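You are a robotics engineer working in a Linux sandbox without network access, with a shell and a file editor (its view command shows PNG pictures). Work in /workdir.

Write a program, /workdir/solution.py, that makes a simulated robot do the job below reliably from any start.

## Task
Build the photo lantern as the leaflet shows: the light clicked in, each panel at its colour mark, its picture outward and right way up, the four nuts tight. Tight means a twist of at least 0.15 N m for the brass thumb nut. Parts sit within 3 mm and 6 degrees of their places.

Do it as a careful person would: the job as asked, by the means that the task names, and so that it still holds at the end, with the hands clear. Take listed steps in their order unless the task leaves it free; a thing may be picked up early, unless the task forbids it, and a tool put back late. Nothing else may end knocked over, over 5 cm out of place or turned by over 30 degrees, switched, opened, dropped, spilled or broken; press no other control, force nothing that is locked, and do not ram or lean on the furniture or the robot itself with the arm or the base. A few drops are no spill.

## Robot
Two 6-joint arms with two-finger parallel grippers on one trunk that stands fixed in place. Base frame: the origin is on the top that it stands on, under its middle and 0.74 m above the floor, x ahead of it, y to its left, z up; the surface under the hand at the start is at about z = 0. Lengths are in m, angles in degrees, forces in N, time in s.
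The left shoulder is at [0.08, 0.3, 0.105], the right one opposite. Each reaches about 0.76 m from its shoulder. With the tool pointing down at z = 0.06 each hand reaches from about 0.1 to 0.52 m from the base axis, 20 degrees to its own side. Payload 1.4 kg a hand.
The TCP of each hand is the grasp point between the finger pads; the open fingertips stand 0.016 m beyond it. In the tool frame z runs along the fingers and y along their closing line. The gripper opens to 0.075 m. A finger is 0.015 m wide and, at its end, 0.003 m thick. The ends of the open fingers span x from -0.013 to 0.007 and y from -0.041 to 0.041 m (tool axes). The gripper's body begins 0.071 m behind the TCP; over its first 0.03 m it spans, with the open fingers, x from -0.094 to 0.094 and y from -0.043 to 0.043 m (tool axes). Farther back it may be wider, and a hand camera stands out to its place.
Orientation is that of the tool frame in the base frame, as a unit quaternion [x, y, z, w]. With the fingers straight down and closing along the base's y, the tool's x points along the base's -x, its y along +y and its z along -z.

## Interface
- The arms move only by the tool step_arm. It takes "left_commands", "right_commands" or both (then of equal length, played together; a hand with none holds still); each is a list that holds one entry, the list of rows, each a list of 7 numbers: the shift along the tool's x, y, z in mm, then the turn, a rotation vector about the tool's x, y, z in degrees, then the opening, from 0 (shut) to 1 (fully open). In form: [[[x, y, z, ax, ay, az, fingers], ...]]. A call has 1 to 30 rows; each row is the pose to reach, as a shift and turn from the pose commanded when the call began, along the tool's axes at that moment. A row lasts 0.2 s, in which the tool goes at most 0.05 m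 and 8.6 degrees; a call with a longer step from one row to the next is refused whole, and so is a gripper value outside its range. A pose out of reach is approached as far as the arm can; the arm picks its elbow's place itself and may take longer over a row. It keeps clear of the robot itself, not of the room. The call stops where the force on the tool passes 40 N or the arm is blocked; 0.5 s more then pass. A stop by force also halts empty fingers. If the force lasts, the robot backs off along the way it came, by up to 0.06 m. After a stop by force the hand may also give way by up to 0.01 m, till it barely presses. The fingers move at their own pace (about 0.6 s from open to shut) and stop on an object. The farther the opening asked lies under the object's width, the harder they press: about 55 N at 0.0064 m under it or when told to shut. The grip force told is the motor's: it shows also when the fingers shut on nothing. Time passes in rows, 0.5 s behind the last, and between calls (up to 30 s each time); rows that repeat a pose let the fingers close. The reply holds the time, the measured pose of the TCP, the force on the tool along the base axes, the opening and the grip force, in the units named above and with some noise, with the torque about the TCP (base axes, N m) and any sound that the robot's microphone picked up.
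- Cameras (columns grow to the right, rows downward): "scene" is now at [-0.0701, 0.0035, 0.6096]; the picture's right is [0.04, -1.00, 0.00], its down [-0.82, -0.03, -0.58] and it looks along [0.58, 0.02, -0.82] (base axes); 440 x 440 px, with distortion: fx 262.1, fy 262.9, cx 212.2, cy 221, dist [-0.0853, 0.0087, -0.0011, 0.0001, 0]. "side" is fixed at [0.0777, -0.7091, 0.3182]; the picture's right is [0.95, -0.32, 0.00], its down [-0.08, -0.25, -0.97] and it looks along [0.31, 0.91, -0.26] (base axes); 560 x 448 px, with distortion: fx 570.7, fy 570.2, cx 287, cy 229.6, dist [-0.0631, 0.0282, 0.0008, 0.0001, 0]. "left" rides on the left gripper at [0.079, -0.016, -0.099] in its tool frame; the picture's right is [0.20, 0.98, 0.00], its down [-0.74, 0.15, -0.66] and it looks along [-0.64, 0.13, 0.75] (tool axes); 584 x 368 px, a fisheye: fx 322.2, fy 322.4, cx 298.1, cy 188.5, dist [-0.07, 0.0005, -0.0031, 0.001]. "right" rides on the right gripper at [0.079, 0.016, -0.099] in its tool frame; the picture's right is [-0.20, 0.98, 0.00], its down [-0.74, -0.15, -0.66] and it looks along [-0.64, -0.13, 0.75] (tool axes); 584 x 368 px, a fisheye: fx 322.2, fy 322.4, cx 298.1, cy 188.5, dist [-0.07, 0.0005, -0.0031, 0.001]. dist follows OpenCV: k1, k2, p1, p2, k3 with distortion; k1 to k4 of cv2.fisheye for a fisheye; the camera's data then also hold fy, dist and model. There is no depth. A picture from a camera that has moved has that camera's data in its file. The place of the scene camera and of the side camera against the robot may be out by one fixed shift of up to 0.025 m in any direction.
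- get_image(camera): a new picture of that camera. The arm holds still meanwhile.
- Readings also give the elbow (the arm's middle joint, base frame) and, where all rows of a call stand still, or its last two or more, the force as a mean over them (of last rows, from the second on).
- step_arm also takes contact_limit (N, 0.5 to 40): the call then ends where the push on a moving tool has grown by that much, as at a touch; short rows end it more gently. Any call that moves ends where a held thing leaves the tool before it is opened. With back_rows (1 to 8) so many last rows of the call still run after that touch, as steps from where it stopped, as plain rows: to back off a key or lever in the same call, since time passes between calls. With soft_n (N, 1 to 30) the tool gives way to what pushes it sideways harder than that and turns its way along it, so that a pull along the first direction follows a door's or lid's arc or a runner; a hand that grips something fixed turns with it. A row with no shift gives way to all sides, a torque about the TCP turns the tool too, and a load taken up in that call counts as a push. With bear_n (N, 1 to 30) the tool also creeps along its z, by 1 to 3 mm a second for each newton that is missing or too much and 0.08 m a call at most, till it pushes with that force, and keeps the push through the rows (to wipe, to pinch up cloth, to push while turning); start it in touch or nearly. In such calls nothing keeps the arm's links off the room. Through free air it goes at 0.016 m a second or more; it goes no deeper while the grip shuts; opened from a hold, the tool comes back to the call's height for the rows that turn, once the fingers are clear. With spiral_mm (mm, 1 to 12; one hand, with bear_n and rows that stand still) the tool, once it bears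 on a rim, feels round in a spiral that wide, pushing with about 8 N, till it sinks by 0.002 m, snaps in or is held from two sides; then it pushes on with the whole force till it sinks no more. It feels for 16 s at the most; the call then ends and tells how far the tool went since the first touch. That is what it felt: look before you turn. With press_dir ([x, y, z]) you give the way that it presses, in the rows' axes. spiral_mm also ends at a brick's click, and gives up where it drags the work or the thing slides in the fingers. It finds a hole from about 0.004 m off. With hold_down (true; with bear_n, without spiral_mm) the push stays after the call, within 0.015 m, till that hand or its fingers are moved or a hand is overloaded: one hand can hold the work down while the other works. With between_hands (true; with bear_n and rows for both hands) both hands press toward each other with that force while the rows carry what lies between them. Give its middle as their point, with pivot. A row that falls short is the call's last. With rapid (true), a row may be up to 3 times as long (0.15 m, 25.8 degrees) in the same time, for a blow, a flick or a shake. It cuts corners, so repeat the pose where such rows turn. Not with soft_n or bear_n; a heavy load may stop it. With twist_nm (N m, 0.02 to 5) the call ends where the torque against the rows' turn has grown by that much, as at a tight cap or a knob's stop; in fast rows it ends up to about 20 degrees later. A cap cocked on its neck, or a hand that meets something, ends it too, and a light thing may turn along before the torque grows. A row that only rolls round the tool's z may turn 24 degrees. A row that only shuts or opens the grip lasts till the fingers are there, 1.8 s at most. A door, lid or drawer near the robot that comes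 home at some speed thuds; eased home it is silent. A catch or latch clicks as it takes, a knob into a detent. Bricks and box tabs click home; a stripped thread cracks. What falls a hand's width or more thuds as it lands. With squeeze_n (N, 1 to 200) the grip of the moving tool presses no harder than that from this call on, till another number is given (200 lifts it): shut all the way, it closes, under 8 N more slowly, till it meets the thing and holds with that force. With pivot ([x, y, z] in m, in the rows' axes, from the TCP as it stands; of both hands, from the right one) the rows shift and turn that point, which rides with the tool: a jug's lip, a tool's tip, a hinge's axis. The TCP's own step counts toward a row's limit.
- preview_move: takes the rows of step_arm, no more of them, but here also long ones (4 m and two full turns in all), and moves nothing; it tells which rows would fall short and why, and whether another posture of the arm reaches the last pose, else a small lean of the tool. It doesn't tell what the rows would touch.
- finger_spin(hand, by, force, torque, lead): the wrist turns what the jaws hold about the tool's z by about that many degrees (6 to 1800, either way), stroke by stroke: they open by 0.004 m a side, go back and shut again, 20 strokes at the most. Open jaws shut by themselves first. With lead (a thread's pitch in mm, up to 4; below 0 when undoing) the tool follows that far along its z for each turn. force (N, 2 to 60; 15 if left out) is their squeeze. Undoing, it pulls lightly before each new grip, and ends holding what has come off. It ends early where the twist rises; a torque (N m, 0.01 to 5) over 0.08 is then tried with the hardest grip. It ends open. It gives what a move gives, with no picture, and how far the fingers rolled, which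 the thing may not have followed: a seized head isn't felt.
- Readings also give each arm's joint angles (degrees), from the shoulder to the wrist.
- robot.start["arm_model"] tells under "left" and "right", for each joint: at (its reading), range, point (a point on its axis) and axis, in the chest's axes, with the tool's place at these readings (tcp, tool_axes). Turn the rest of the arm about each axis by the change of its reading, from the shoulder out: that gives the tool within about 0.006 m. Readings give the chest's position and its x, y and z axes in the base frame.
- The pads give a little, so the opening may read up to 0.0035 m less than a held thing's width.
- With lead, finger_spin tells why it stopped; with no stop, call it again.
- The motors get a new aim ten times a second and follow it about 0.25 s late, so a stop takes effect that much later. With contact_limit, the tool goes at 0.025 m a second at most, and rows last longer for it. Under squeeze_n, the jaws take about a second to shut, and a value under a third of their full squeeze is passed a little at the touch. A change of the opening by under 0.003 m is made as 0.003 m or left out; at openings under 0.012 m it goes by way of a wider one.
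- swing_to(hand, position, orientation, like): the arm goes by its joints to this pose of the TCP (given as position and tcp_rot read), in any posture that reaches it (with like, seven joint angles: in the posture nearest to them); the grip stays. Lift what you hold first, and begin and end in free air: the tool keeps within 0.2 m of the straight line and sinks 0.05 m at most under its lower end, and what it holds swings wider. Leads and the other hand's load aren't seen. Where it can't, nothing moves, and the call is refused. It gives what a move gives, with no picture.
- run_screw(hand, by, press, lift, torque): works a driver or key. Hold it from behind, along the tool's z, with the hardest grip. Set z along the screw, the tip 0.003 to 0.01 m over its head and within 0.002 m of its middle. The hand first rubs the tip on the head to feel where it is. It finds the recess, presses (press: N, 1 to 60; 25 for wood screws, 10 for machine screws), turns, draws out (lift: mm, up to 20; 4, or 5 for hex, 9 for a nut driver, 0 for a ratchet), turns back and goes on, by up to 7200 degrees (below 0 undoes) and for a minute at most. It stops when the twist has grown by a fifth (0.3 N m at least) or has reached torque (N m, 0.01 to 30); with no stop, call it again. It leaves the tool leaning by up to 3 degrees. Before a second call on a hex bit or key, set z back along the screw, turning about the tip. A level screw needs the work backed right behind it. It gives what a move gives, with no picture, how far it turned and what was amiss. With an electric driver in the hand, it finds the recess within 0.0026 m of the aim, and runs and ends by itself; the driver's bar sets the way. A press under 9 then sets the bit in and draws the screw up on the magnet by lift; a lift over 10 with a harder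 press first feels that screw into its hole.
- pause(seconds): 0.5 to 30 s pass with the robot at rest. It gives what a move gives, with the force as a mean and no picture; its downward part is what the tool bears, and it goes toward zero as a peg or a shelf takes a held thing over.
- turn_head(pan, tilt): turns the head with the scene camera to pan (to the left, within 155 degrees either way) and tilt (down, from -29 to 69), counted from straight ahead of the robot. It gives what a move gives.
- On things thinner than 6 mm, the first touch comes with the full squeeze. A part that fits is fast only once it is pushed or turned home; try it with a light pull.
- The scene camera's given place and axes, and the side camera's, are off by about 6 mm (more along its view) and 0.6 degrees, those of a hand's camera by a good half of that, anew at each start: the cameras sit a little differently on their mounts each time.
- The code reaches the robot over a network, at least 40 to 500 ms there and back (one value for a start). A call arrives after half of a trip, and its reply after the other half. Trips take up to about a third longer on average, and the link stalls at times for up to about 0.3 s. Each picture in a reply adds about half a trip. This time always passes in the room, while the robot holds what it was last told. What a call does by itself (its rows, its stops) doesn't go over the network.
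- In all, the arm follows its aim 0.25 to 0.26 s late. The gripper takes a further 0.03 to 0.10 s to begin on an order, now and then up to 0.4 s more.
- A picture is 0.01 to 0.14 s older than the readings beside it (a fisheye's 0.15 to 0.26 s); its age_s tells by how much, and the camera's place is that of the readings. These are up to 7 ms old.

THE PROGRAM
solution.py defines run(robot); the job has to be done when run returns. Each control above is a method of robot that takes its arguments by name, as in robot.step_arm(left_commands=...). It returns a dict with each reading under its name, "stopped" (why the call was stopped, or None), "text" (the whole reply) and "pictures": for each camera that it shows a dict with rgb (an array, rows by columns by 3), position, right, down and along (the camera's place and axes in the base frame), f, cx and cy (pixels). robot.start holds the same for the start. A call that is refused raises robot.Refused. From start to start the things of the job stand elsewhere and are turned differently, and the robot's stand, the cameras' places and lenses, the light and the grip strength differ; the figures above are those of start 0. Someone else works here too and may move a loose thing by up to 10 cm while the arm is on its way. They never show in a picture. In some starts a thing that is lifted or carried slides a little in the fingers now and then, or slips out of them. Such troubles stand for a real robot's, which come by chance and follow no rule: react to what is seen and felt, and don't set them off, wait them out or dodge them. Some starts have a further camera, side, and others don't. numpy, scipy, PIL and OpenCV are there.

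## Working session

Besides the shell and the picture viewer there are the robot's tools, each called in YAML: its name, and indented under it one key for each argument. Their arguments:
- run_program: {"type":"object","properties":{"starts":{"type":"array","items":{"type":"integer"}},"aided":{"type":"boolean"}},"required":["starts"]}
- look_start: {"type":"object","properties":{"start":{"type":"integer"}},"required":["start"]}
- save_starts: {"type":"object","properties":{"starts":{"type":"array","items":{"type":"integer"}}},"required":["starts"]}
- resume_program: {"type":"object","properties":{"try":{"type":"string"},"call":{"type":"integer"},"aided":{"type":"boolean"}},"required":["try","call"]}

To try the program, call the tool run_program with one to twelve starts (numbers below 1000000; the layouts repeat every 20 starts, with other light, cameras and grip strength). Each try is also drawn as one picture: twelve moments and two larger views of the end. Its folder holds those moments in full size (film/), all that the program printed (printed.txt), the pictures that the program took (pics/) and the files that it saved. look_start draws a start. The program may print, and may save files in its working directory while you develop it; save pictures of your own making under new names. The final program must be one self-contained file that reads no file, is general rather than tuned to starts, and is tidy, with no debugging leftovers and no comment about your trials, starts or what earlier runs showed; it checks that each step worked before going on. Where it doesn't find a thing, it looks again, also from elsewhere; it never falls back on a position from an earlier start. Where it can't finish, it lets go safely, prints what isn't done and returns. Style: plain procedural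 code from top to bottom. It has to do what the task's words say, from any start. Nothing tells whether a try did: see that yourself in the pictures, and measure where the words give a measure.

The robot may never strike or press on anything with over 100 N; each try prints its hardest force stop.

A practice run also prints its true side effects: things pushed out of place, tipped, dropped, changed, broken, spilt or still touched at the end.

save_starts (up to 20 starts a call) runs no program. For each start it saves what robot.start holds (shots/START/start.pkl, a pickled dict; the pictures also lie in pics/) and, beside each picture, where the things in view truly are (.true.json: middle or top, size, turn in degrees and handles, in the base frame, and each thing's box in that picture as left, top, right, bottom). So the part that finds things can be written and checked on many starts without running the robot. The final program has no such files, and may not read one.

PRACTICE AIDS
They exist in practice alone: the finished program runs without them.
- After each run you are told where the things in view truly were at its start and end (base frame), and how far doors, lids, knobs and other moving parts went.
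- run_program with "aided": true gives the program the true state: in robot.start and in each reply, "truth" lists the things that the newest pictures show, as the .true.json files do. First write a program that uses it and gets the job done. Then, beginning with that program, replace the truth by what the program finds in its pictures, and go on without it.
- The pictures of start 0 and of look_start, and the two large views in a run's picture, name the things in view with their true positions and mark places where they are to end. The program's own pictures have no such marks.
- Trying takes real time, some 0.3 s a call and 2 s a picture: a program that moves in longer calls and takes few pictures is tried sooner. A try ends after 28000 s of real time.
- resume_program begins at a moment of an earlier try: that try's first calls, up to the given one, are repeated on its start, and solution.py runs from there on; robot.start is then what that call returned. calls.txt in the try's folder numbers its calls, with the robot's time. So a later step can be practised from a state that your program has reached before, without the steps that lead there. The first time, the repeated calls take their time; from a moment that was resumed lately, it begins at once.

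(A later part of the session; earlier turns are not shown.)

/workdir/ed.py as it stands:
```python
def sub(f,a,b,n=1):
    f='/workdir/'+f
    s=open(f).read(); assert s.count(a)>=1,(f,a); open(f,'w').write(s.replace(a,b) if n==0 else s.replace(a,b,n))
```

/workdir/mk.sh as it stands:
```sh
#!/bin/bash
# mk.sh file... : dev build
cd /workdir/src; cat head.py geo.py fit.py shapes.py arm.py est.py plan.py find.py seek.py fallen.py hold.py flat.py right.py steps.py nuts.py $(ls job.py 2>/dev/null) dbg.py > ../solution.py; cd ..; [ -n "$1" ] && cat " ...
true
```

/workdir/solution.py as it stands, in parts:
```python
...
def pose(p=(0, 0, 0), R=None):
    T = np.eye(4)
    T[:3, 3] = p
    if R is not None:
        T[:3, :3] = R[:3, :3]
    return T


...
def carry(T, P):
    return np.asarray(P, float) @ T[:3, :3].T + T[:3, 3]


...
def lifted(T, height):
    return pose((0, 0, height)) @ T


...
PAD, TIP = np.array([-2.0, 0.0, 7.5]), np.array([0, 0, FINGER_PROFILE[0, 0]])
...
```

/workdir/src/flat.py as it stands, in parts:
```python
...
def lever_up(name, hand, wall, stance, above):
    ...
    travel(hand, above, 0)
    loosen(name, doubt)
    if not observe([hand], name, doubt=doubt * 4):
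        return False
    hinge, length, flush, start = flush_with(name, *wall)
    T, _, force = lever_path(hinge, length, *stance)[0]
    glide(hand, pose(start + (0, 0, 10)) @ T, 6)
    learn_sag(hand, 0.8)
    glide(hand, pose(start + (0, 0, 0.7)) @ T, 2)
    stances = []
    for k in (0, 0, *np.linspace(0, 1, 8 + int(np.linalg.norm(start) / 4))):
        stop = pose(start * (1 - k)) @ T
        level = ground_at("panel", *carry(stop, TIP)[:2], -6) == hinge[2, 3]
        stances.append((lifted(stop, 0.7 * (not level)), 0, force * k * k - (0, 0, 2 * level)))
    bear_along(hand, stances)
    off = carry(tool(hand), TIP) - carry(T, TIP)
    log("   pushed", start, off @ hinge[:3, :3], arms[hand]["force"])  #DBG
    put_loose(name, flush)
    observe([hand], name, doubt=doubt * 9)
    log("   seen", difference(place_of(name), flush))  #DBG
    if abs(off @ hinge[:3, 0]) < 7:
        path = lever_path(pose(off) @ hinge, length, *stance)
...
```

```bash
cd /workdir && python3 - <<'E'
from ed import sub
sub('src/flat.py','''*carry(stop, TIP)[:2], -6) ==''','''*carry(stop, TIP)[:2], -12) ==''')
sub('src/flat.py','''lifted(stop, 0.7 * (not level))''','''lifted(stop, 0 if level else 1.1)''')
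sub('src/flat.py','''pose(start + (0, 0, 0.7)) @ T''','''pose(start + (0, 0, 1.1)) @ T''')
E
./mk.sh; export OMP_NUM_THREADS=1; (timeout 200 python3 t95.py 0 1 | tail -16 | cut -c1-110 > /tmp/a.txt &); timeout 400 ./fk.sh 8 | cut -c1-200; cat /tmp/a.txt; python3 build.py; wc solution.py; grep -c DBG solution.py; grep -n "log(" solution.py | grep -v np.log | head; diff <(cat clean_032.py) solution.py | grep -c '^[<>]'
```

```text
== 8 The lantern is built. time 1102 calls 713 light 1.0 left |post 1 1.0 left |post 2 1.0 left |post 0 1.0 left |post 3 1.0 left |panel 0 0.75 right |stand 1.0 [ -30. -125. 10. 0. 0. 136.39]|panel 2 
-23 -112 90 True False ["LEVER 0.531746378288789 ('right', array([  22., -152.]), (-1, 24))"] 0 1
-40 -122 0 True False ["LEVER 0.7228610255973037 ('left', array([  22., -152.]), (1, 8))"] 0 1
-35 125 10 True False ["LEVER 0.4124964583733746 ('left', array([ 0. , 67.9]), (-1, 8))"] 0 1
-50 -140 30 True False ["LEVER 0.6547865482100512 ('right', array([  22., -152.]), (-1, 16))"] 0 1
-40 -190 10 True False ["LEVER 0.8121769129824171 ('right', array([  22., -152.]), (-1, 8))"] 0 1
-60 -170 50 True False ["LEVER 0.5665133624736921 ('right', array([  22., -152.]), (-1, 16))"] 0 1
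115 0 20 True None ['LEVER 0.1 None'] 6 0
0 130 40 True False ["LEVER 0.6953324766352673 ('left', array([ 0. , 67.9]), (-1, 8))"] 0 0
-70 -110 40 True None ['LEVER 0.1 None'] 10 0
-50 150 0 True None ['LEVER 0.1 None'] 0 0
-112 0 0 True False ["LEVER 0.3658976872542721 ('left', array([-67.9,   0. ]), (1, 24))"] 168 1
-165 0 10 True None ['LEVER 0.1 None'] 0 0
0 -375 30 True False ["LEVER 0.7490136733804984 ('right', array([  22., -318.]), (1, 8))"] 0 0
-70 100 45 True None ['LEVER 0.1 None'] 6 0
115 -75 0 True None ['LEVER 0.1 None'] 0 0
-165 -160 0 True None ['LEVER 0.1 None'] 0 1
unused ['run'] twice []
3036 lines; long: []
  3035  18698 137243 solution.py
0
155
```

```bash
cd /workdir && cp solution.py clean_041.py && rm -rf src_v11 && cp -r src src_v11 && diff clean_032.py solution.py | cut -c1-125 | grep '^[<>]' | grep -v '^> *$' | tail -75; sed -n 1,22p solution.py; OMP_NUM_THREADS=1 timeout 200 python3 fake.py 4 1 | head -3
```

```text
>         hit = [key for key in (*around, "board") if room_at(np.vstack(swept), key) < -3]
>         nearness = (1 - np.linalg.norm(swept[-1] - swept[0], axis=1).max() / 240) * 0.7 ** len(hit)
>         if nearness < 0.25 or not set(hit) <= set(NUTS):
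>             continue
>         for hand, lean, side in product(HANDS, (8, 16, 24), (1, -1)):
>             poses = [stance[0] for stance in lever_path(hinge, length, side, lean)]
>             stops = [pose(start + (0, 0, z)) @ poses[0] for z in (30, 0)] + [poses[n] for n in (0, 15, 25, -1)]
>             repeats = sum(hand == used and np.abs(difference(stops[0], T)).max() < 14 for used, T in tried)
>             score = nearness * (1 - lean / 100) * 0.85 ** (repeats + nearest_hands(hinge[:3, 3]).index(hand))
>             if score > best[0] and room_at(carry(stops[1], [TIP + (0, 0, -4)]), "board") > 2:
>                 score *= max(ease_at(hand, stops, 12, parts, (), 0) * k for parts, k in ((around, 1), (firm, 0.4)))
>                 best = max(best, (score, (hand, wall, (side, lean), stops[0])), key=lambda pair: pair[0])
>     return best[1]
> def lever_up(name, hand, wall, stance, above):
>     """Slides a flat panel, which the jaws can't span, to a wall, tips it up there and grips it; False if it fell."""
>     doubt = doubt_of(name, (0.3, 2, 2, 2, 0.3, 0.3))
>     tried.append((hand, above))
>     rest(other(hand), 40)
>     travel(hand, above, 0)
>     loosen(name, doubt)
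>     if not observe([hand], name, doubt=doubt * 4):
>         return False
>     hinge, length, flush, start = flush_with(name, *wall)
>     T, _, force = lever_path(hinge, length, *stance)[0]
>     glide(hand, pose(start + (0, 0, 10)) @ T, 6)
>     learn_sag(hand, 0.8)
>     glide(hand, pose(start + (0, 0, 1.1)) @ T, 2)
>     stances = []
>     for k in (0, 0, *np.linspace(0, 1, 8 + int(np.linalg.norm(start) / 4))):
>         stop = pose(start * (1 - k)) @ T
>         level = ground_at("panel", *carry(stop, TIP)[:2], -12) == hinge[2, 3]
>         stances.append((lifted(stop, 0 if level else 1.1), 0, force * k * k - (0, 0, 2 * level)))
>     bear_along(hand, stances)
>     off = carry(tool(hand), TIP) - carry(T, TIP)
>     put_loose(name, flush)
>     observe([hand], name, doubt=doubt * 9)
>     if abs(off @ hinge[:3, 0]) < 7:
>         path = lever_path(pose(off) @ hinge, length, *stance)
>         for first, last in ((0, 8), (8, 16), (16, 23), (23, len(path))):
>             bear_along(hand, path[first:last])
>         set_jaws(hand, 0)
>     if not 0.4 < arms[hand]["gap"] < 5:
>         ease(hand)
>         draw_off(hand, 40)
>         return False
>     put_loose(name, hinge @ pose((3, 0, 0), rot((0, -65, 0))) @ inv(hinge) @ place_of(name))
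>     take_hold(hand, name, carry(inv(place_of(name)) @ tool(hand), PAD) * (0, 1, 1))
>     draw_off(hand, 35)
>     check_hold(name)
>     return True
> # ---------------------------------------------------------------- bringing a fallen post or panel the right way up
>         tips = TIP + [(0, 9, 0), (0, -9, 0)]
<                  if (start @ G)[2, 2] < -0.45 and (start @ G)[2, 1] * tip >= 0]
>                  if (start @ G)[2, 2] < -0.45 and (start @ G)[2, 1] * tip >= 0
>                  and all(z > ground_at("panel", x, y) - 3 for x, y, z in carry(start @ G, tips))]
> def pick_fallen(name):
>     """Picks a fallen part up; a panel that no finger gets under is tipped up against a wall."""
>     for _ in range(4):
>         way = lies_low(name, 6) and choose_wall(name)
>         if not way:
>             try:
>                 hand, G, _ = stray_grip(name, lambda: fallen_grips(name), 20)
>             except Failed:
>                 way = name in things and lies_low(name, 12) and choose_wall(name)
>                 if not way:
>                     raise
>             else:
>                 return pick(hand, name, G)
>         if lever_up(name, *way):
>             return
>         locate(name, True)
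>     raise Failed("the %s couldn't be tipped up" % name)
<         hand, G, _ = stray_grip(name, lambda: fallen_grips(name), 20)
<         pick(hand, name, G)
>         pick_fallen(name)
import re
from contextlib import suppress
from functools import cache
from itertools import accumulate, product

import numpy as np
import cv2
from scipy.optimize import linear_sum_assignment
from scipy.spatial import ConvexHull
from scipy.spatial.transform import Rotation


# ---------------------------------------------------------------- poses and cameras

def rot(v):
    """Rotation matrix of a rotation vector in degrees."""
    return cv2.Rodrigues(np.radians(np.asarray(v, float)))[0]


def rvec(R):
    """Rotation vector, in degrees, of a rotation matrix or a pose."""
    R = R[:3, :3]
The lantern is built.
time 1088 calls 704
```

run_program:
  starts: [252,253,254,255,256,257,258,259,260,261,262,263]

```text
start 252: the program ran to its end; ended at 1638 s after 828 calls; force stops 0; side effects: none; picture: runs/041_start252/film.png
truly, at the start (base frame, m): lantern post middle [0.457, 0.23, 0.056], turned -90.0 degrees; red lantern panel middle [0.425, -0.18, 0.054], turned -90.0 degrees; lantern post middle [0.395, 0.23, 0.056], turned -90.0 degrees; yellow lantern panel middle [0.359, -0.072, 0.054], turned -90.0 degrees; lantern post middle [0.457, 0.3, 0.056], turned -90.0 degrees; green lantern panel middle [0.359, -0.18, 0.054], turned -90.0 degrees; lantern post middle [0.395, 0.3, 0.056], turned -90.0 degrees; blue lantern panel middle [0.425, -0.072, 0.054], turned -90.0 degrees; lantern roof middle [0.216, 0.312, 0.028], turned 169.0 degrees; lantern puck light middle [0.44, 0.118, 0.023], turned 107.0 degrees; brass thumb nut middle [0.207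, -0.073, 0.009], turned -62.0 degrees; brass thumb nut middle [0.267, -0.096, 0.019], turned -90.0 degrees; brass thumb nut middle [0.234, -0.145, 0.019], turned 126.0 degrees; brass thumb nut middle [0.281, -0.173, 0.019], turned -167.0 degrees; lantern base middle [0.333, 0.08, 0.068], turned -90.0 degrees; lantern kit board middle [0.355, 0.08, 0.013], turned -90.0 degrees
truly, at the end (base frame, m): lantern post middle [0.288, 0.125, 0.067], turned -90.0 degrees; red lantern panel middle [0.287, 0.08, 0.069], turned -91.0 degrees; lantern post middle [0.378, 0.125, 0.067], turned -90.0 degrees; yellow lantern panel middle [0.332, 0.035, 0.069], turned 0.0 degrees; lantern post middle [0.287, 0.035, 0.067], turned 180.0 degrees; green lantern panel middle [0.377, 0.079, 0.069], turned 90.0 degrees; lantern post middle [0.377, 0.035, 0.067], turned -90.0 degrees; blue lantern panel middle [0.332, 0.125, 0.069], turned 179.0 degrees; lantern roof middle [0.333, 0.08, 0.131], turned -180.0 degrees; lantern puck light middle [0.333, 0.08, 0.038], turned 71.0 degrees; brass thumb nut middle [0.288, 0.035, 0.126], turned -38.0 degrees; brass thumb nut middle [0.378, 0.035, 0.126], turned -124.0 degrees; brass thumb nut middle [0.378, 0.125, 0.126], turned 149.0 degrees; brass thumb nut middle [0.288, 0.125, 0.126], turned -167.0 degrees; lantern base middle [0.333, 0.08, 0.068], turned -90.0 degrees; orange club t-shirt middle [0.315, -0.534, 0.033], its own corners (two of the hem, then the upper outer ends) [[0.249, -0.537, 0.002], [0.306, -0.539, 0.001], [0.343, -0.633, 0.001], [0.258, -0.456, 0.006]], the middle of its top edge [0.397, -0.54, 0.002], 20% lying open
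The lantern is built.

start 253: the program ran to its end; ended at 1722 s after 952 calls; force stops 0; side effects: none; picture: runs/041_start253/film.png
truly, at the start (base frame, m): lantern post middle [0.407, 0.18, 0.056], turned -90.0 degrees; red lantern panel middle [0.375, -0.23, 0.054], turned -90.0 degrees; lantern post middle [0.345, 0.18, 0.056], turned -90.0 degrees; yellow lantern panel middle [0.309, -0.122, 0.054], turned -90.0 degrees; lantern post middle [0.407, 0.25, 0.056], turned -90.0 degrees; green lantern panel middle [0.309, -0.23, 0.054], turned -90.0 degrees; lantern post middle [0.345, 0.25, 0.056], turned -90.0 degrees; blue lantern panel middle [0.375, -0.122, 0.054], turned -90.0 degrees; lantern roof middle [0.21, 0.194, 0.028], turned -45.0 degrees; lantern puck light middle [0.406, 0.108, 0.023], turned 177.0 degrees; brass thumb nut middle [0.153, -0.101, 0.009], turned -103.0 degrees; brass thumb nut middle [0.217, -0.146, 0.019], turned -90.0 degrees; brass thumb nut middle [0.232, -0.196, 0.019], turned 81.0 degrees; brass thumb nut middle [0.217, -0.254, 0.019], turned -90.0 degrees; photo lantern leaflet middle [0.569, -0.077, 0.133], turned -88.0 degrees; lantern base middle [0.283, 0.03, 0.068], turned -90.0 degrees
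truly, at the end (base frame, m): lantern post middle [0.238, 0.075, 0.067], turned 180.0 degrees; red lantern panel middle [0.238, 0.031, 0.069], turned -90.0 degrees; lantern post middle [0.328, 0.075, 0.067], turned -90.0 degrees; yellow lantern panel middle [0.283, -0.015, 0.069], turned -1.0 degrees; lantern post middle [0.238, -0.015, 0.067], turned 180.0 degrees; green lantern panel middle [0.328, 0.031, 0.069], turned 90.0 degrees; lantern post middle [0.328, -0.016, 0.067], turned 180.0 degrees; blue lantern panel middle [0.284, 0.076, 0.069], turned 180.0 degrees; lantern roof middle [0.283, 0.029, 0.131], turned -91.0 degrees; lantern puck light middle [0.283, 0.03, 0.038], turned 118.0 degrees; brass thumb nut middle [0.238, -0.015, 0.126], turned -84.0 degrees; brass thumb nut middle [0.328, -0.015, 0.126], turned -96.0 degrees; brass thumb nut middle [0.328, 0.075, 0.126], turned 38.0 degrees; brass thumb nut middle [0.238, 0.075, 0.126], turned -25.0 degrees; lantern base middle [0.283, 0.03, 0.068], turned -90.0 degrees; orange club t-shirt middle [0.265, -0.584, 0.033], its own corners (two of the hem, then the upper outer ends) [[0.199, -0.587, 0.002], [0.256, -0.589, 0.001], [0.293, -0.683, 0.001], [0.208, -0.506, 0.006]], the middle of its top edge [0.347, -0.59, 0.002], 20% lying open
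The lantern is built.

start 254: the program ran to its end; ended at 1842 s after 843 calls; force stops 0; side effects: none; picture: runs/041_start254/film.png
truly, at the start (base frame, m): lantern post middle [0.457, 0.18, 0.056], turned -90.0 degrees; red lantern panel middle [0.425, -0.23, 0.054], turned -90.0 degrees; lantern post middle [0.395, 0.18, 0.056], turned -90.0 degrees; yellow lantern panel middle [0.359, -0.122, 0.054], turned -90.0 degrees; lantern post middle [0.457, 0.25, 0.056], turned -90.0 degrees; green lantern panel middle [0.359, -0.23, 0.054], turned -90.0 degrees; lantern post middle [0.395, 0.25, 0.056], turned -90.0 degrees; blue lantern panel middle [0.425, -0.122, 0.054], turned -90.0 degrees; lantern roof middle [0.264, 0.307, 0.028], turned -52.0 degrees; lantern puck light middle [0.434, 0.039, 0.023], turned -104.0 degrees; brass thumb nut middle [0.275, -0.085, 0.019], turned 96.0 degrees; brass thumb nut middle [0.172, -0.114, 0.009], turned 37.0 degrees; brass thumb nut middle [0.273, -0.151, 0.019], turned 171.0 degrees; brass thumb nut middle [0.258, -0.244, 0.019], turned -132.0 degrees; lantern base middle [0.333, 0.03, 0.068], turned -90.0 degrees; lantern kit board middle [0.355, 0.03, 0.013], turned -90.0 degrees
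truly, at the end (base frame, m): lantern post middle [0.289, 0.076, 0.067], turned -90.0 degrees; red lantern panel middle [0.289, 0.031, 0.069], turned -90.0 degrees; lantern post middle [0.379, 0.075, 0.067], turned -91.0 degrees; yellow lantern panel middle [0.333, -0.016, 0.069], turned 0.0 degrees; lantern post middle [0.288, -0.015, 0.067], turned 180.0 degrees; green lantern panel middle [0.378, 0.029, 0.069], turned 90.0 degrees; lantern post middle [0.378, -0.016, 0.067], turned -90.0 degrees; blue lantern panel middle [0.333, 0.075, 0.069], turned 179.0 degrees; lantern roof middle [0.334, 0.031, 0.131], turned -90.0 degrees; lantern puck light middle [0.333, 0.03, 0.038], turned -90.0 degrees; brass thumb nut middle [0.378, 0.075, 0.126], turned 85.0 degrees; brass thumb nut middle [0.288, -0.015, 0.126], turned 17.0 degrees; brass thumb nut middle [0.288, 0.075, 0.126], turned 169.0 degrees; brass thumb nut middle [0.378, -0.015, 0.126], turned -171.0 degrees; lantern base middle [0.333, 0.03, 0.068], turned -90.0 degrees; orange club t-shirt middle [0.315, -0.584, 0.033], its own corners (two of the hem, then the upper outer ends) [[0.249, -0.587, 0.002], [0.306, -0.589, 0.001], [0.343, -0.683, 0.001], [0.258, -0.506, 0.006]], the middle of its top edge [0.397, -0.59, 0.002], 20% lying open
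The lantern is built.

start 255: the program ran to its end; ended at 1668 s after 926 calls; force stops 0; side effects: none; picture: runs/041_start255/film.png
truly, at the start (base frame, m): lantern post middle [0.457, 0.13, 0.056], turned -90.0 degrees; red lantern panel middle [0.425, -0.28, 0.054], turned -90.0 degrees; lantern post middle [0.395, 0.13, 0.056], turned -90.0 degrees; yellow lantern panel middle [0.359, -0.172, 0.054], turned -90.0 degrees; lantern post middle [0.457, 0.2, 0.056], turned -90.0 degrees; green lantern panel middle [0.359, -0.28, 0.054], turned -90.0 degrees; lantern post middle [0.395, 0.2, 0.056], turned -90.0 degrees; blue lantern panel middle [0.425, -0.172, 0.054], turned -90.0 degrees; lantern roof middle [0.224, 0.226, 0.028], turned -179.0 degrees; lantern puck light middle [0.468, 0.007, 0.023], turned 25.0 degrees; brass thumb nut middle [0.25, -0.114, 0.019], turned -70.0 degrees; brass thumb nut middle [0.221, -0.166, 0.019], turned -19.0 degrees; brass thumb nut middle [0.253, -0.26, 0.019], turned 31.0 degrees; brass thumb nut middle [0.242, -0.378, 0.009], turned 95.0 degrees; lantern kit board middle [0.355, -0.02, 0.013], turned -90.0 degrees; lantern base middle [0.333, -0.02, 0.068], turned -90.0 degrees
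truly, at the end (base frame, m): lantern post middle [0.288, 0.025, 0.067], turned 180.0 degrees; red lantern panel middle [0.289, -0.019, 0.069], turned -90.0 degrees; lantern post middle [0.378, 0.025, 0.067], turned -90.0 degrees; yellow lantern panel middle [0.333, -0.065, 0.069], turned -1.0 degrees; lantern post middle [0.288, -0.065, 0.067], turned 179.0 degrees; green lantern panel middle [0.378, -0.019, 0.069], turned 90.0 degrees; lantern post middle [0.378, -0.066, 0.067], turned 180.0 degrees; blue lantern panel middle [0.334, 0.026, 0.069], turned 180.0 degrees; lantern roof middle [0.333, -0.021, 0.131], turned 89.0 degrees; lantern puck light middle [0.333, -0.02, 0.038], turned -40.0 degrees; brass thumb nut middle [0.378, 0.025, 0.126], turned -94.0 degrees; brass thumb nut middle [0.288, -0.065, 0.126], turned -85.0 degrees; brass thumb nut middle [0.378, -0.065, 0.126], turned -12.0 degrees; brass thumb nut middle [0.288, 0.025, 0.126], turned -175.0 degrees; lantern base middle [0.333, -0.02, 0.068], turned -90.0 degrees; lantern kit board middle [0.355, -0.02, 0.013], turned -90.0 degrees
The lantern is built.

start 256: the program ran to its end; ended at 1608 s after 888 calls; force stops 0; side effects: none; picture: runs/041_start256/film.png
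truly, at the start (base frame, m): lantern post middle [0.457, 0.13, 0.056], turned -90.0 degrees; red lantern panel middle [0.425, -0.28, 0.054], turned -90.0 degrees; lantern post middle [0.395, 0.13, 0.056], turned -90.0 degrees; yellow lantern panel middle [0.359, -0.172, 0.054], turned -90.0 degrees; lantern post middle [0.457, 0.2, 0.056], turned -90.0 degrees; green lantern panel middle [0.359, -0.28, 0.054], turned -90.0 degrees; lantern post middle [0.395, 0.2, 0.056], turned -90.0 degrees; blue lantern panel middle [0.425, -0.172, 0.054], turned -90.0 degrees; lantern roof middle [0.223, 0.125, 0.028], turned 90.0 degrees; lantern puck light middle [0.452, -0.087, 0.023], turned -112.0 degrees; brass thumb nut middle [0.198, -0.179, 0.011], turned 81.0 degrees; brass thumb nut middle [0.267, -0.196, 0.019], turned -90.0 degrees; brass thumb nut middle [0.178, -0.238, 0.009], turned -96.0 degrees; brass thumb nut middle [0.241, -0.324, 0.019], turned -15.0 degrees; lantern kit board middle [0.355, -0.02, 0.013], turned -90.0 degrees; lantern base middle [0.333, -0.02, 0.068], turned -90.0 degrees
truly, at the end (base frame, m): lantern post middle [0.288, 0.026, 0.067], turned 180.0 degrees; red lantern panel middle [0.288, -0.019, 0.069], turned -90.0 degrees; lantern post middle [0.378, 0.025, 0.067], turned -90.0 degrees; yellow lantern panel middle [0.332, -0.066, 0.069], turned 0.0 degrees; lantern post middle [0.287, -0.065, 0.067], turned 179.0 degrees; green lantern panel middle [0.377, -0.02, 0.069], turned 90.0 degrees; lantern post middle [0.378, -0.065, 0.067], turned 180.0 degrees; blue lantern panel middle [0.333, 0.026, 0.069], turned 179.0 degrees; lantern roof middle [0.332, -0.02, 0.131], turned 90.0 degrees; lantern puck light middle [0.333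, -0.02, 0.038], turned -88.0 degrees; brass thumb nut middle [0.378, -0.065, 0.126], turned 35.0 degrees; brass thumb nut middle [0.378, 0.025, 0.126], turned -82.0 degrees; brass thumb nut middle [0.288, 0.025, 0.126], turned -17.0 degrees; brass thumb nut middle [0.288, -0.065, 0.126], turned 49.0 degrees; lantern base middle [0.333, -0.02, 0.068], turned -90.0 degrees; lantern kit board middle [0.355, -0.02, 0.013], turned -90.0 degrees
The lantern is built.

start 257: the program ran to its end; ended at 1485 s after 817 calls; force stops 0; side effects: none; picture: runs/041_start257/film.png
truly, at the start (base frame, m): lantern post middle [0.457, 0.13, 0.056], turned -90.0 degrees; red lantern panel middle [0.425, -0.28, 0.054], turned -90.0 degrees; lantern post middle [0.395, 0.13, 0.056], turned -90.0 degrees; yellow lantern panel middle [0.359, -0.172, 0.054], turned -90.0 degrees; lantern post middle [0.457, 0.2, 0.056], turned -90.0 degrees; green lantern panel middle [0.359, -0.28, 0.054], turned -90.0 degrees; lantern post middle [0.395, 0.2, 0.056], turned -90.0 degrees; blue lantern panel middle [0.425, -0.172, 0.054], turned -90.0 degrees; lantern roof middle [0.268, 0.274, 0.028], turned 37.0 degrees; lantern puck light middle [0.449, 0.051, 0.023], turned -2.0 degrees; brass thumb nut middle [0.226, -0.174, 0.019], turned 14.0 degrees; brass thumb nut middle [0.267, -0.196, 0.019], turned -90.0 degrees; brass thumb nut middle [0.186, -0.225, 0.009], turned 138.0 degrees; brass thumb nut middle [0.273, -0.325, 0.019], turned 116.0 degrees; lantern kit board middle [0.355, -0.02, 0.013], turned -90.0 degrees; lantern base middle [0.333, -0.02, 0.068], turned -90.0 degrees
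truly, at the end (base frame, m): lantern post middle [0.288, 0.026, 0.067], turned 180.0 degrees; red lantern panel middle [0.288, -0.019, 0.069], turned -90.0 degrees; lantern post middle [0.378, 0.025, 0.067], turned -90.0 degrees; yellow lantern panel middle [0.332, -0.065, 0.069], turned -1.0 degrees; lantern post middle [0.287, -0.064, 0.067], turned 179.0 degrees; green lantern panel middle [0.378, -0.021, 0.069], turned 90.0 degrees; lantern post middle [0.378, -0.065, 0.067], turned 180.0 degrees; blue lantern panel middle [0.333, 0.025, 0.069], turned 179.0 degrees; lantern roof middle [0.334, -0.019, 0.131], turned -1.0 degrees; lantern puck light middle [0.333, -0.02, 0.038], turned 26.0 degrees; brass thumb nut middle [0.378, -0.065, 0.126], turned -56.0 degrees; brass thumb nut middle [0.378, 0.025, 0.126], turned -68.0 degrees; brass thumb nut middle [0.288, 0.025, 0.126], turned 73.0 degrees; brass thumb nut middle [0.288, -0.065, 0.126], turned 95.0 degrees; lantern base middle [0.333, -0.02, 0.068], turned -90.0 degrees; lantern kit board middle [0.355, -0.02, 0.013], turned -90.0 degrees
The lantern is built.

start 258: the program ran to its end; ended at 1611 s after 885 calls; force stops 0; side effects: none; picture: runs/041_start258/film.png
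truly, at the start (base frame, m): lantern post middle [0.457, 0.13, 0.056], turned -90.0 degrees; red lantern panel middle [0.425, -0.28, 0.054], turned -90.0 degrees; lantern post middle [0.395, 0.13, 0.056], turned -90.0 degrees; yellow lantern panel middle [0.359, -0.172, 0.054], turned -90.0 degrees; lantern post middle [0.457, 0.2, 0.056], turned -90.0 degrees; green lantern panel middle [0.359, -0.28, 0.054], turned -90.0 degrees; lantern post middle [0.395, 0.2, 0.056], turned -90.0 degrees; blue lantern panel middle [0.425, -0.172, 0.054], turned -90.0 degrees; lantern roof middle [0.276, 0.281, 0.028], turned -95.0 degrees; lantern puck light middle [0.45, -0.093, 0.023], turned 86.0 degrees; brass thumb nut middle [0.209, -0.116, 0.01], turned -134.0 degrees; brass thumb nut middle [0.204, -0.205, 0.009], turned -25.0 degrees; brass thumb nut middle [0.267, -0.25, 0.019], turned -90.0 degrees; brass thumb nut middle [0.267, -0.304, 0.019], turned -90.0 degrees; lantern kit board middle [0.355, -0.02, 0.013], turned -90.0 degrees; lantern base middle [0.333, -0.02, 0.068], turned -90.0 degrees
truly, at the end (base frame, m): lantern post middle [0.288, 0.026, 0.067], turned 180.0 degrees; red lantern panel middle [0.288, -0.019, 0.069], turned -90.0 degrees; lantern post middle [0.378, 0.025, 0.067], turned -91.0 degrees; yellow lantern panel middle [0.333, -0.065, 0.069], turned -1.0 degrees; lantern post middle [0.288, -0.065, 0.067], turned 179.0 degrees; green lantern panel middle [0.377, -0.021, 0.069], turned 89.0 degrees; lantern post middle [0.378, -0.065, 0.067], turned -180.0 degrees; blue lantern panel middle [0.334, 0.026, 0.069], turned 179.0 degrees; lantern roof middle [0.334, -0.019, 0.131], turned 180.0 degrees; lantern puck light middle [0.333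, -0.02, 0.038], turned 47.0 degrees; brass thumb nut middle [0.288, 0.025, 0.126], turned -117.0 degrees; brass thumb nut middle [0.288, -0.065, 0.126], turned 5.0 degrees; brass thumb nut middle [0.378, 0.025, 0.126], turned -130.0 degrees; brass thumb nut middle [0.378, -0.065, 0.126], turned -125.0 degrees; lantern base middle [0.333, -0.02, 0.068], turned -90.0 degrees; lantern kit board middle [0.355, -0.02, 0.013], turned -90.0 degrees
The lantern is built.

start 259: the program ran to its end; ended at 1519 s after 854 calls; force stops 0; side effects: none; picture: runs/041_start259/film.png
truly, at the start (base frame, m): lantern post middle [0.457, 0.13, 0.056], turned -90.0 degrees; red lantern panel middle [0.425, -0.28, 0.054], turned -90.0 degrees; lantern post middle [0.395, 0.13, 0.056], turned -90.0 degrees; yellow lantern panel middle [0.359, -0.172, 0.054], turned -90.0 degrees; lantern post middle [0.457, 0.2, 0.056], turned -90.0 degrees; green lantern panel middle [0.359, -0.28, 0.054], turned -90.0 degrees; lantern post middle [0.395, 0.2, 0.056], turned -90.0 degrees; blue lantern panel middle [0.425, -0.172, 0.054], turned -90.0 degrees; lantern roof middle [0.287, 0.15, 0.028], turned 1.0 degrees; lantern puck light middle [0.452, 0.012, 0.023], turned 28.0 degrees; brass thumb nut middle [0.246, -0.117, 0.019], turned -14.0 degrees; brass thumb nut middle [0.279, -0.162, 0.019], turned 20.0 degrees; brass thumb nut middle [0.225, -0.214, 0.019], turned -169.0 degrees; brass thumb nut middle [0.251, -0.333, 0.019], turned -59.0 degrees; lantern kit board middle [0.355, -0.02, 0.013], turned -90.0 degrees; lantern base middle [0.333, -0.02, 0.068], turned -90.0 degrees
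truly, at the end (base frame, m): lantern post middle [0.288, 0.026, 0.067], turned 179.0 degrees; red lantern panel middle [0.288, -0.019, 0.069], turned -90.0 degrees; lantern post middle [0.379, 0.025, 0.067], turned -90.0 degrees; yellow lantern panel middle [0.332, -0.066, 0.069], turned 0.0 degrees; lantern post middle [0.288, -0.065, 0.067], turned 179.0 degrees; green lantern panel middle [0.378, -0.021, 0.069], turned 90.0 degrees; lantern post middle [0.378, -0.065, 0.067], turned 180.0 degrees; blue lantern panel middle [0.333, 0.025, 0.069], turned 179.0 degrees; lantern roof middle [0.333, -0.019, 0.131], turned 0.0 degrees; lantern puck light middle [0.333, -0.02, 0.038], turned 4.0 degrees; brass thumb nut middle [0.378, 0.025, 0.126], turned 39.0 degrees; brass thumb nut middle [0.378, -0.065, 0.126], turned -3.0 degrees; brass thumb nut middle [0.288, 0.025, 0.126], turned -127.0 degrees; brass thumb nut middle [0.288, -0.065, 0.126], turned -76.0 degrees; lantern base middle [0.333, -0.02, 0.068], turned -90.0 degrees; lantern kit board middle [0.355, -0.02, 0.013], turned -90.0 degrees
The lantern is built.

start 260: the program ran to its end; ended at 1714 s after 930 calls; force stops 0; side effects: none; picture: runs/041_start260/film.png
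truly, at the start (base frame, m): lantern post middle [0.457, 0.18, 0.056], turned -90.0 degrees; red lantern panel middle [0.425, -0.23, 0.054], turned -90.0 degrees; lantern post middle [0.395, 0.18, 0.056], turned -90.0 degrees; yellow lantern panel middle [0.359, -0.122, 0.054], turned -90.0 degrees; lantern post middle [0.457, 0.25, 0.056], turned -90.0 degrees; green lantern panel middle [0.359, -0.23, 0.054], turned -90.0 degrees; lantern post middle [0.395, 0.25, 0.056], turned -90.0 degrees; blue lantern panel middle [0.425, -0.122, 0.054], turned -90.0 degrees; lantern roof middle [0.274, 0.211, 0.028], turned -46.0 degrees; lantern puck light middle [0.469, 0.067, 0.023], turned -5.0 degrees; brass thumb nut middle [0.205, -0.065, 0.011], turned 93.0 degrees; brass thumb nut middle [0.226, -0.124, 0.019], turned -26.0 degrees; brass thumb nut middle [0.286, -0.185, 0.019], turned 178.0 degrees; brass thumb nut middle [0.267, -0.254, 0.019], turned -90.0 degrees; lantern base middle [0.333, 0.03, 0.068], turned -90.0 degrees; lantern kit board middle [0.355, 0.03, 0.013], turned -90.0 degrees
truly, at the end (base frame, m): lantern post middle [0.288, 0.075, 0.067], turned -90.0 degrees; red lantern panel middle [0.288, 0.031, 0.069], turned -90.0 degrees; lantern post middle [0.378, 0.075, 0.067], turned -90.0 degrees; yellow lantern panel middle [0.333, -0.016, 0.069], turned 0.0 degrees; lantern post middle [0.288, -0.015, 0.067], turned 180.0 degrees; green lantern panel middle [0.378, 0.03, 0.069], turned 90.0 degrees; lantern post middle [0.378, -0.016, 0.067], turned 180.0 degrees; blue lantern panel middle [0.333, 0.076, 0.069], turned 180.0 degrees; lantern roof middle [0.333, 0.03, 0.131], turned -90.0 degrees; lantern puck light middle [0.333,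 0.03, 0.038], turned -76.0 degrees; brass thumb nut middle [0.288, -0.015, 0.126], turned -70.0 degrees; brass thumb nut middle [0.288, 0.075, 0.126], turned -41.0 degrees; brass thumb nut middle [0.378, 0.075, 0.126], turned 176.0 degrees; brass thumb nut middle [0.378, -0.015, 0.126], turned -130.0 degrees; lantern base middle [0.333, 0.03, 0.068], turned -90.0 degrees; orange club t-shirt middle [0.315, -0.584, 0.033], its own corners (two of the hem, then the upper outer ends) [[0.249, -0.587, 0.002], [0.306, -0.589, 0.001], [0.343, -0.683, 0.001], [0.258, -0.506, 0.006]], the middle of its top edge [0.397, -0.59, 0.002], 20% lying open
The lantern is built.

start 261: the program ran to its end; ended at 1884 s after 974 calls; force stops 0; side effects: none; picture: runs/041_start261/film.png
truly, at the start (base frame, m): lantern post middle [0.407, 0.18, 0.056], turned -90.0 degrees; red lantern panel middle [0.375, -0.23, 0.054], turned -90.0 degrees; lantern post middle [0.345, 0.18, 0.056], turned -90.0 degrees; yellow lantern panel middle [0.309, -0.122, 0.054], turned -90.0 degrees; lantern post middle [0.407, 0.25, 0.056], turned -90.0 degrees; green lantern panel middle [0.309, -0.23, 0.054], turned -90.0 degrees; lantern post middle [0.345, 0.25, 0.056], turned -90.0 degrees; blue lantern panel middle [0.375, -0.122, 0.054], turned -90.0 degrees; lantern roof middle [0.239, 0.308, 0.028], turned -66.0 degrees; lantern puck light middle [0.393, -0.022, 0.023], turned -101.0 degrees; brass thumb nut middle [0.232, -0.075, 0.019], turned 100.0 degrees; brass thumb nut middle [0.209, -0.173, 0.019], turned 111.0 degrees; brass thumb nut middle [0.129, -0.197, 0.009], turned 71.0 degrees; brass thumb nut middle [0.217, -0.254, 0.019], turned -90.0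 degrees; lantern base middle [0.283, 0.03, 0.068], turned -90.0 degrees; lantern kit board middle [0.305, 0.03, 0.013], turned -90.0 degrees
truly, at the end (base frame, m): lantern post middle [0.238, 0.075, 0.067], turned -90.0 degrees; red lantern panel middle [0.239, 0.031, 0.069], turned -90.0 degrees; lantern post middle [0.328, 0.075, 0.067], turned -90.0 degrees; yellow lantern panel middle [0.283, -0.016, 0.069], turned 0.0 degrees; lantern post middle [0.238, -0.015, 0.067], turned 180.0 degrees; green lantern panel middle [0.327, 0.03, 0.069], turned 90.0 degrees; lantern post middle [0.328, -0.015, 0.067], turned -179.0 degrees; blue lantern panel middle [0.283, 0.076, 0.069], turned 179.0 degrees; lantern roof middle [0.282, 0.03, 0.131], turned 179.0 degrees; lantern puck light middle [0.283, 0.03, 0.038], turned -78.0 degrees; brass thumb nut middle [0.328, -0.015, 0.126], turned 142.0 degrees; brass thumb nut middle [0.328, 0.075, 0.126], turned 58.0 degrees; brass thumb nut middle [0.238, -0.015, 0.126], turned 28.0 degrees; brass thumb nut middle [0.238, 0.075, 0.126], turned -30.0 degrees; lantern base middle [0.283, 0.03, 0.068], turned -90.0 degrees; orange club t-shirt middle [0.265, -0.584, 0.033], its own corners (two of the hem, then the upper outer ends) [[0.199, -0.587, 0.002], [0.256, -0.589, 0.001], [0.293, -0.683, 0.001], [0.208, -0.506, 0.006]], the middle of its top edge [0.347, -0.59, 0.002], 20% lying open
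The lantern is built.

start 262: the program ran to its end; ended at 1925 s after 1085 calls; force stops 0; side effects: none; picture: runs/041_start262/film.png
truly, at the start (base frame, m): lantern post middle [0.457, 0.23, 0.056], turned -90.0 degrees; red lantern panel middle [0.425, -0.18, 0.054], turned -90.0 degrees; lantern post middle [0.395, 0.23, 0.056], turned -90.0 degrees; yellow lantern panel middle [0.359, -0.072, 0.054], turned -90.0 degrees; lantern post middle [0.457, 0.3, 0.056], turned -90.0 degrees; green lantern panel middle [0.359, -0.18, 0.054], turned -90.0 degrees; lantern post middle [0.395, 0.3, 0.056], turned -90.0 degrees; blue lantern panel middle [0.425, -0.072, 0.054], turned -90.0 degrees; lantern roof middle [0.251, 0.352, 0.028], turned 65.0 degrees; lantern puck light middle [0.436, 0.077, 0.023], turned -170.0 degrees; brass thumb nut middle [0.272, -0.008, 0.019], turned -105.0 degrees; brass thumb nut middle [0.228, -0.11, 0.019], turned 38.0 degrees; brass thumb nut middle [0.178, -0.151, 0.009], turned -3.0 degrees; brass thumb nut middle [0.267, -0.204, 0.019], turned -90.0 degrees; lantern base middle [0.333, 0.08, 0.068], turned -90.0 degrees; lantern kit board middle [0.355, 0.08, 0.013], turned -90.0 degrees
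truly, at the end (base frame, m): lantern post middle [0.288, 0.125, 0.067], turned -90.0 degrees; red lantern panel middle [0.288, 0.081, 0.069], turned -90.0 degrees; lantern post middle [0.378, 0.125, 0.067], turned -90.0 degrees; yellow lantern panel middle [0.333, 0.035, 0.069], turned 0.0 degrees; lantern post middle [0.288, 0.035, 0.067], turned 180.0 degrees; green lantern panel middle [0.377, 0.079, 0.069], turned 90.0 degrees; lantern post middle [0.378, 0.035, 0.067], turned -90.0 degrees; blue lantern panel middle [0.334, 0.126, 0.069], turned 180.0 degrees; lantern roof middle [0.333, 0.081, 0.131], turned 0.0 degrees; lantern puck light middle [0.333, 0.08, 0.038], turned 161.0 degrees; brass thumb nut middle [0.378, 0.125, 0.126], turned -151.0 degrees; brass thumb nut middle [0.288, 0.125, 0.126], turned 18.0 degrees; brass thumb nut middle [0.288, 0.035, 0.126], turned 158.0 degrees; brass thumb nut middle [0.378, 0.035, 0.126], turned -62.0 degrees; lantern base middle [0.333, 0.08, 0.068], turned -90.0 degrees; orange club t-shirt middle [0.315, -0.534, 0.033], its own corners (two of the hem, then the upper outer ends) [[0.249, -0.537, 0.002], [0.306, -0.539, 0.001], [0.343, -0.633, 0.001], [0.258, -0.456, 0.006]], the middle of its top edge [0.397, -0.54, 0.002], 20% lying open
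The lantern is built.

start 263: the program ran to its end; ended at 1953 s after 1032 calls; force stops 0; side effects: none; picture: runs/041_start263/film.png
truly, at the start (base frame, m): lantern post middle [0.407, 0.18, 0.056], turned -90.0 degrees; red lantern panel middle [0.375, -0.23, 0.054], turned -90.0 degrees; lantern post middle [0.345, 0.18, 0.056], turned -90.0 degrees; yellow lantern panel middle [0.309, -0.122, 0.054], turned -90.0 degrees; lantern post middle [0.407, 0.25, 0.056], turned -90.0 degrees; green lantern panel middle [0.309, -0.23, 0.054], turned -90.0 degrees; lantern post middle [0.345, 0.25, 0.056], turned -90.0 degrees; blue lantern panel middle [0.375, -0.122, 0.054], turned -90.0 degrees; lantern roof middle [0.207, 0.263, 0.028], turned -124.0 degrees; lantern puck light middle [0.41, 0.069, 0.023], turned -14.0 degrees; brass thumb nut middle [0.144, -0.063, 0.009], turned 151.0 degrees; brass thumb nut middle [0.236, -0.096, 0.019], turned -47.0 degrees; brass thumb nut middle [0.157, -0.208, 0.009], turned -19.0 degrees; brass thumb nut middle [0.217, -0.254, 0.019], turned -90.0 degrees; photo lantern leaflet middle [0.564, -0.048, 0.133], turned -91.0 degrees; lantern base middle [0.283, 0.03, 0.068], turned -90.0 degrees
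truly, at the end (base frame, m): lantern post middle [0.238, 0.076, 0.067], turned 180.0 degrees; red lantern panel middle [0.237, 0.031, 0.069], turned -90.0 degrees; lantern post middle [0.328, 0.075, 0.067], turned -91.0 degrees; yellow lantern panel middle [0.282, -0.016, 0.069], turned -1.0 degrees; lantern post middle [0.237, -0.015, 0.067], turned 180.0 degrees; green lantern panel middle [0.327, 0.029, 0.069], turned 90.0 degrees; lantern post middle [0.328, -0.016, 0.067], turned 180.0 degrees; blue lantern panel middle [0.282, 0.075, 0.069], turned 179.0 degrees; lantern roof middle [0.282, 0.03, 0.131], turned 180.0 degrees; lantern puck light middle [0.283, 0.03, 0.038], turned -81.0 degrees; brass thumb nut middle [0.238, 0.075, 0.126], turned 126.0 degrees; brass thumb nut middle [0.328, -0.015, 0.126], turned -121.0 degrees; brass thumb nut middle [0.238, -0.015, 0.126], turned 144.0 degrees; brass thumb nut middle [0.328, 0.075, 0.126], turned -50.0 degrees; lantern base middle [0.283, 0.03, 0.068], turned -90.0 degrees; orange club t-shirt middle [0.265, -0.584, 0.033], its own corners (two of the hem, then the upper outer ends) [[0.199, -0.587, 0.002], [0.256, -0.589, 0.001], [0.293, -0.683, 0.001], [0.208, -0.506, 0.006]], the middle of its top edge [0.347, -0.59, 0.002], 20% lying open
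The lantern is built.
```

```bash
cd /workdir; cmp solution.py clean_041.py && echo same; ls runs/041_start262 runs/041_start262/film; cat runs/041_start*/printed.txt | sort | uniq -c; python3 - <<'E'
import glob,cv2,numpy as np
ims=[]
for d in sorted(glob.glob('/workdir/runs/041_start*')):
    im=cv2.imread(d+'/film.png'); 
    if not ims: print(im.shape)
    ims.append(im)
E
for d in runs/041_start*; do echo "${d#runs/041_} $(awk '{print $4}' $d/calls.txt | sort | uniq -c | tr -s ' \n' ' ') scene pics: $(ls $d/pics | grep -c 'scene.png')"; done
```

```text
same
runs/041_start262:
calls.txt
film
film.png
pics
printed.txt
solution.py

runs/041_start262/film:
00_0s.png
01_74s.png
02_133s.png
03_245s.png
04_434s.png
05_585s.png
06_755s.png
07_886s.png
08_1163s.png
09_1574s.png
10_1696s.png
11_1925s.png
     12 The lantern is built.
(1000, 1280, 3)
start252  221 get_image 113 preview_move 494 step_arm  scene pics: 17
start253  298 get_image 116 preview_move 538 step_arm  scene pics: 15
start254  254 get_image 104 preview_move 485 step_arm  scene pics: 15
start255  277 get_image 114 preview_move 535 step_arm  scene pics: 15
start256  248 get_image 126 preview_move 513 step_arm 1 swing_to  scene pics: 16
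start257  234 get_image 107 preview_move 476 step_arm  scene pics: 15
start258  255 get_image 109 preview_move 521 step_arm  scene pics: 15
start259  242 get_image 103 preview_move 509 step_arm  scene pics: 15
start260  294 get_image 107 preview_move 529 step_arm  scene pics: 15
start261  269 get_image 154 preview_move 550 step_arm 1 swing_to  scene pics: 16
start262  319 get_image 130 preview_move 635 step_arm 1 swing_to  scene pics: 16
start263  295 get_image 149 preview_move 586 step_arm 2 swing_to  scene pics: 17
```

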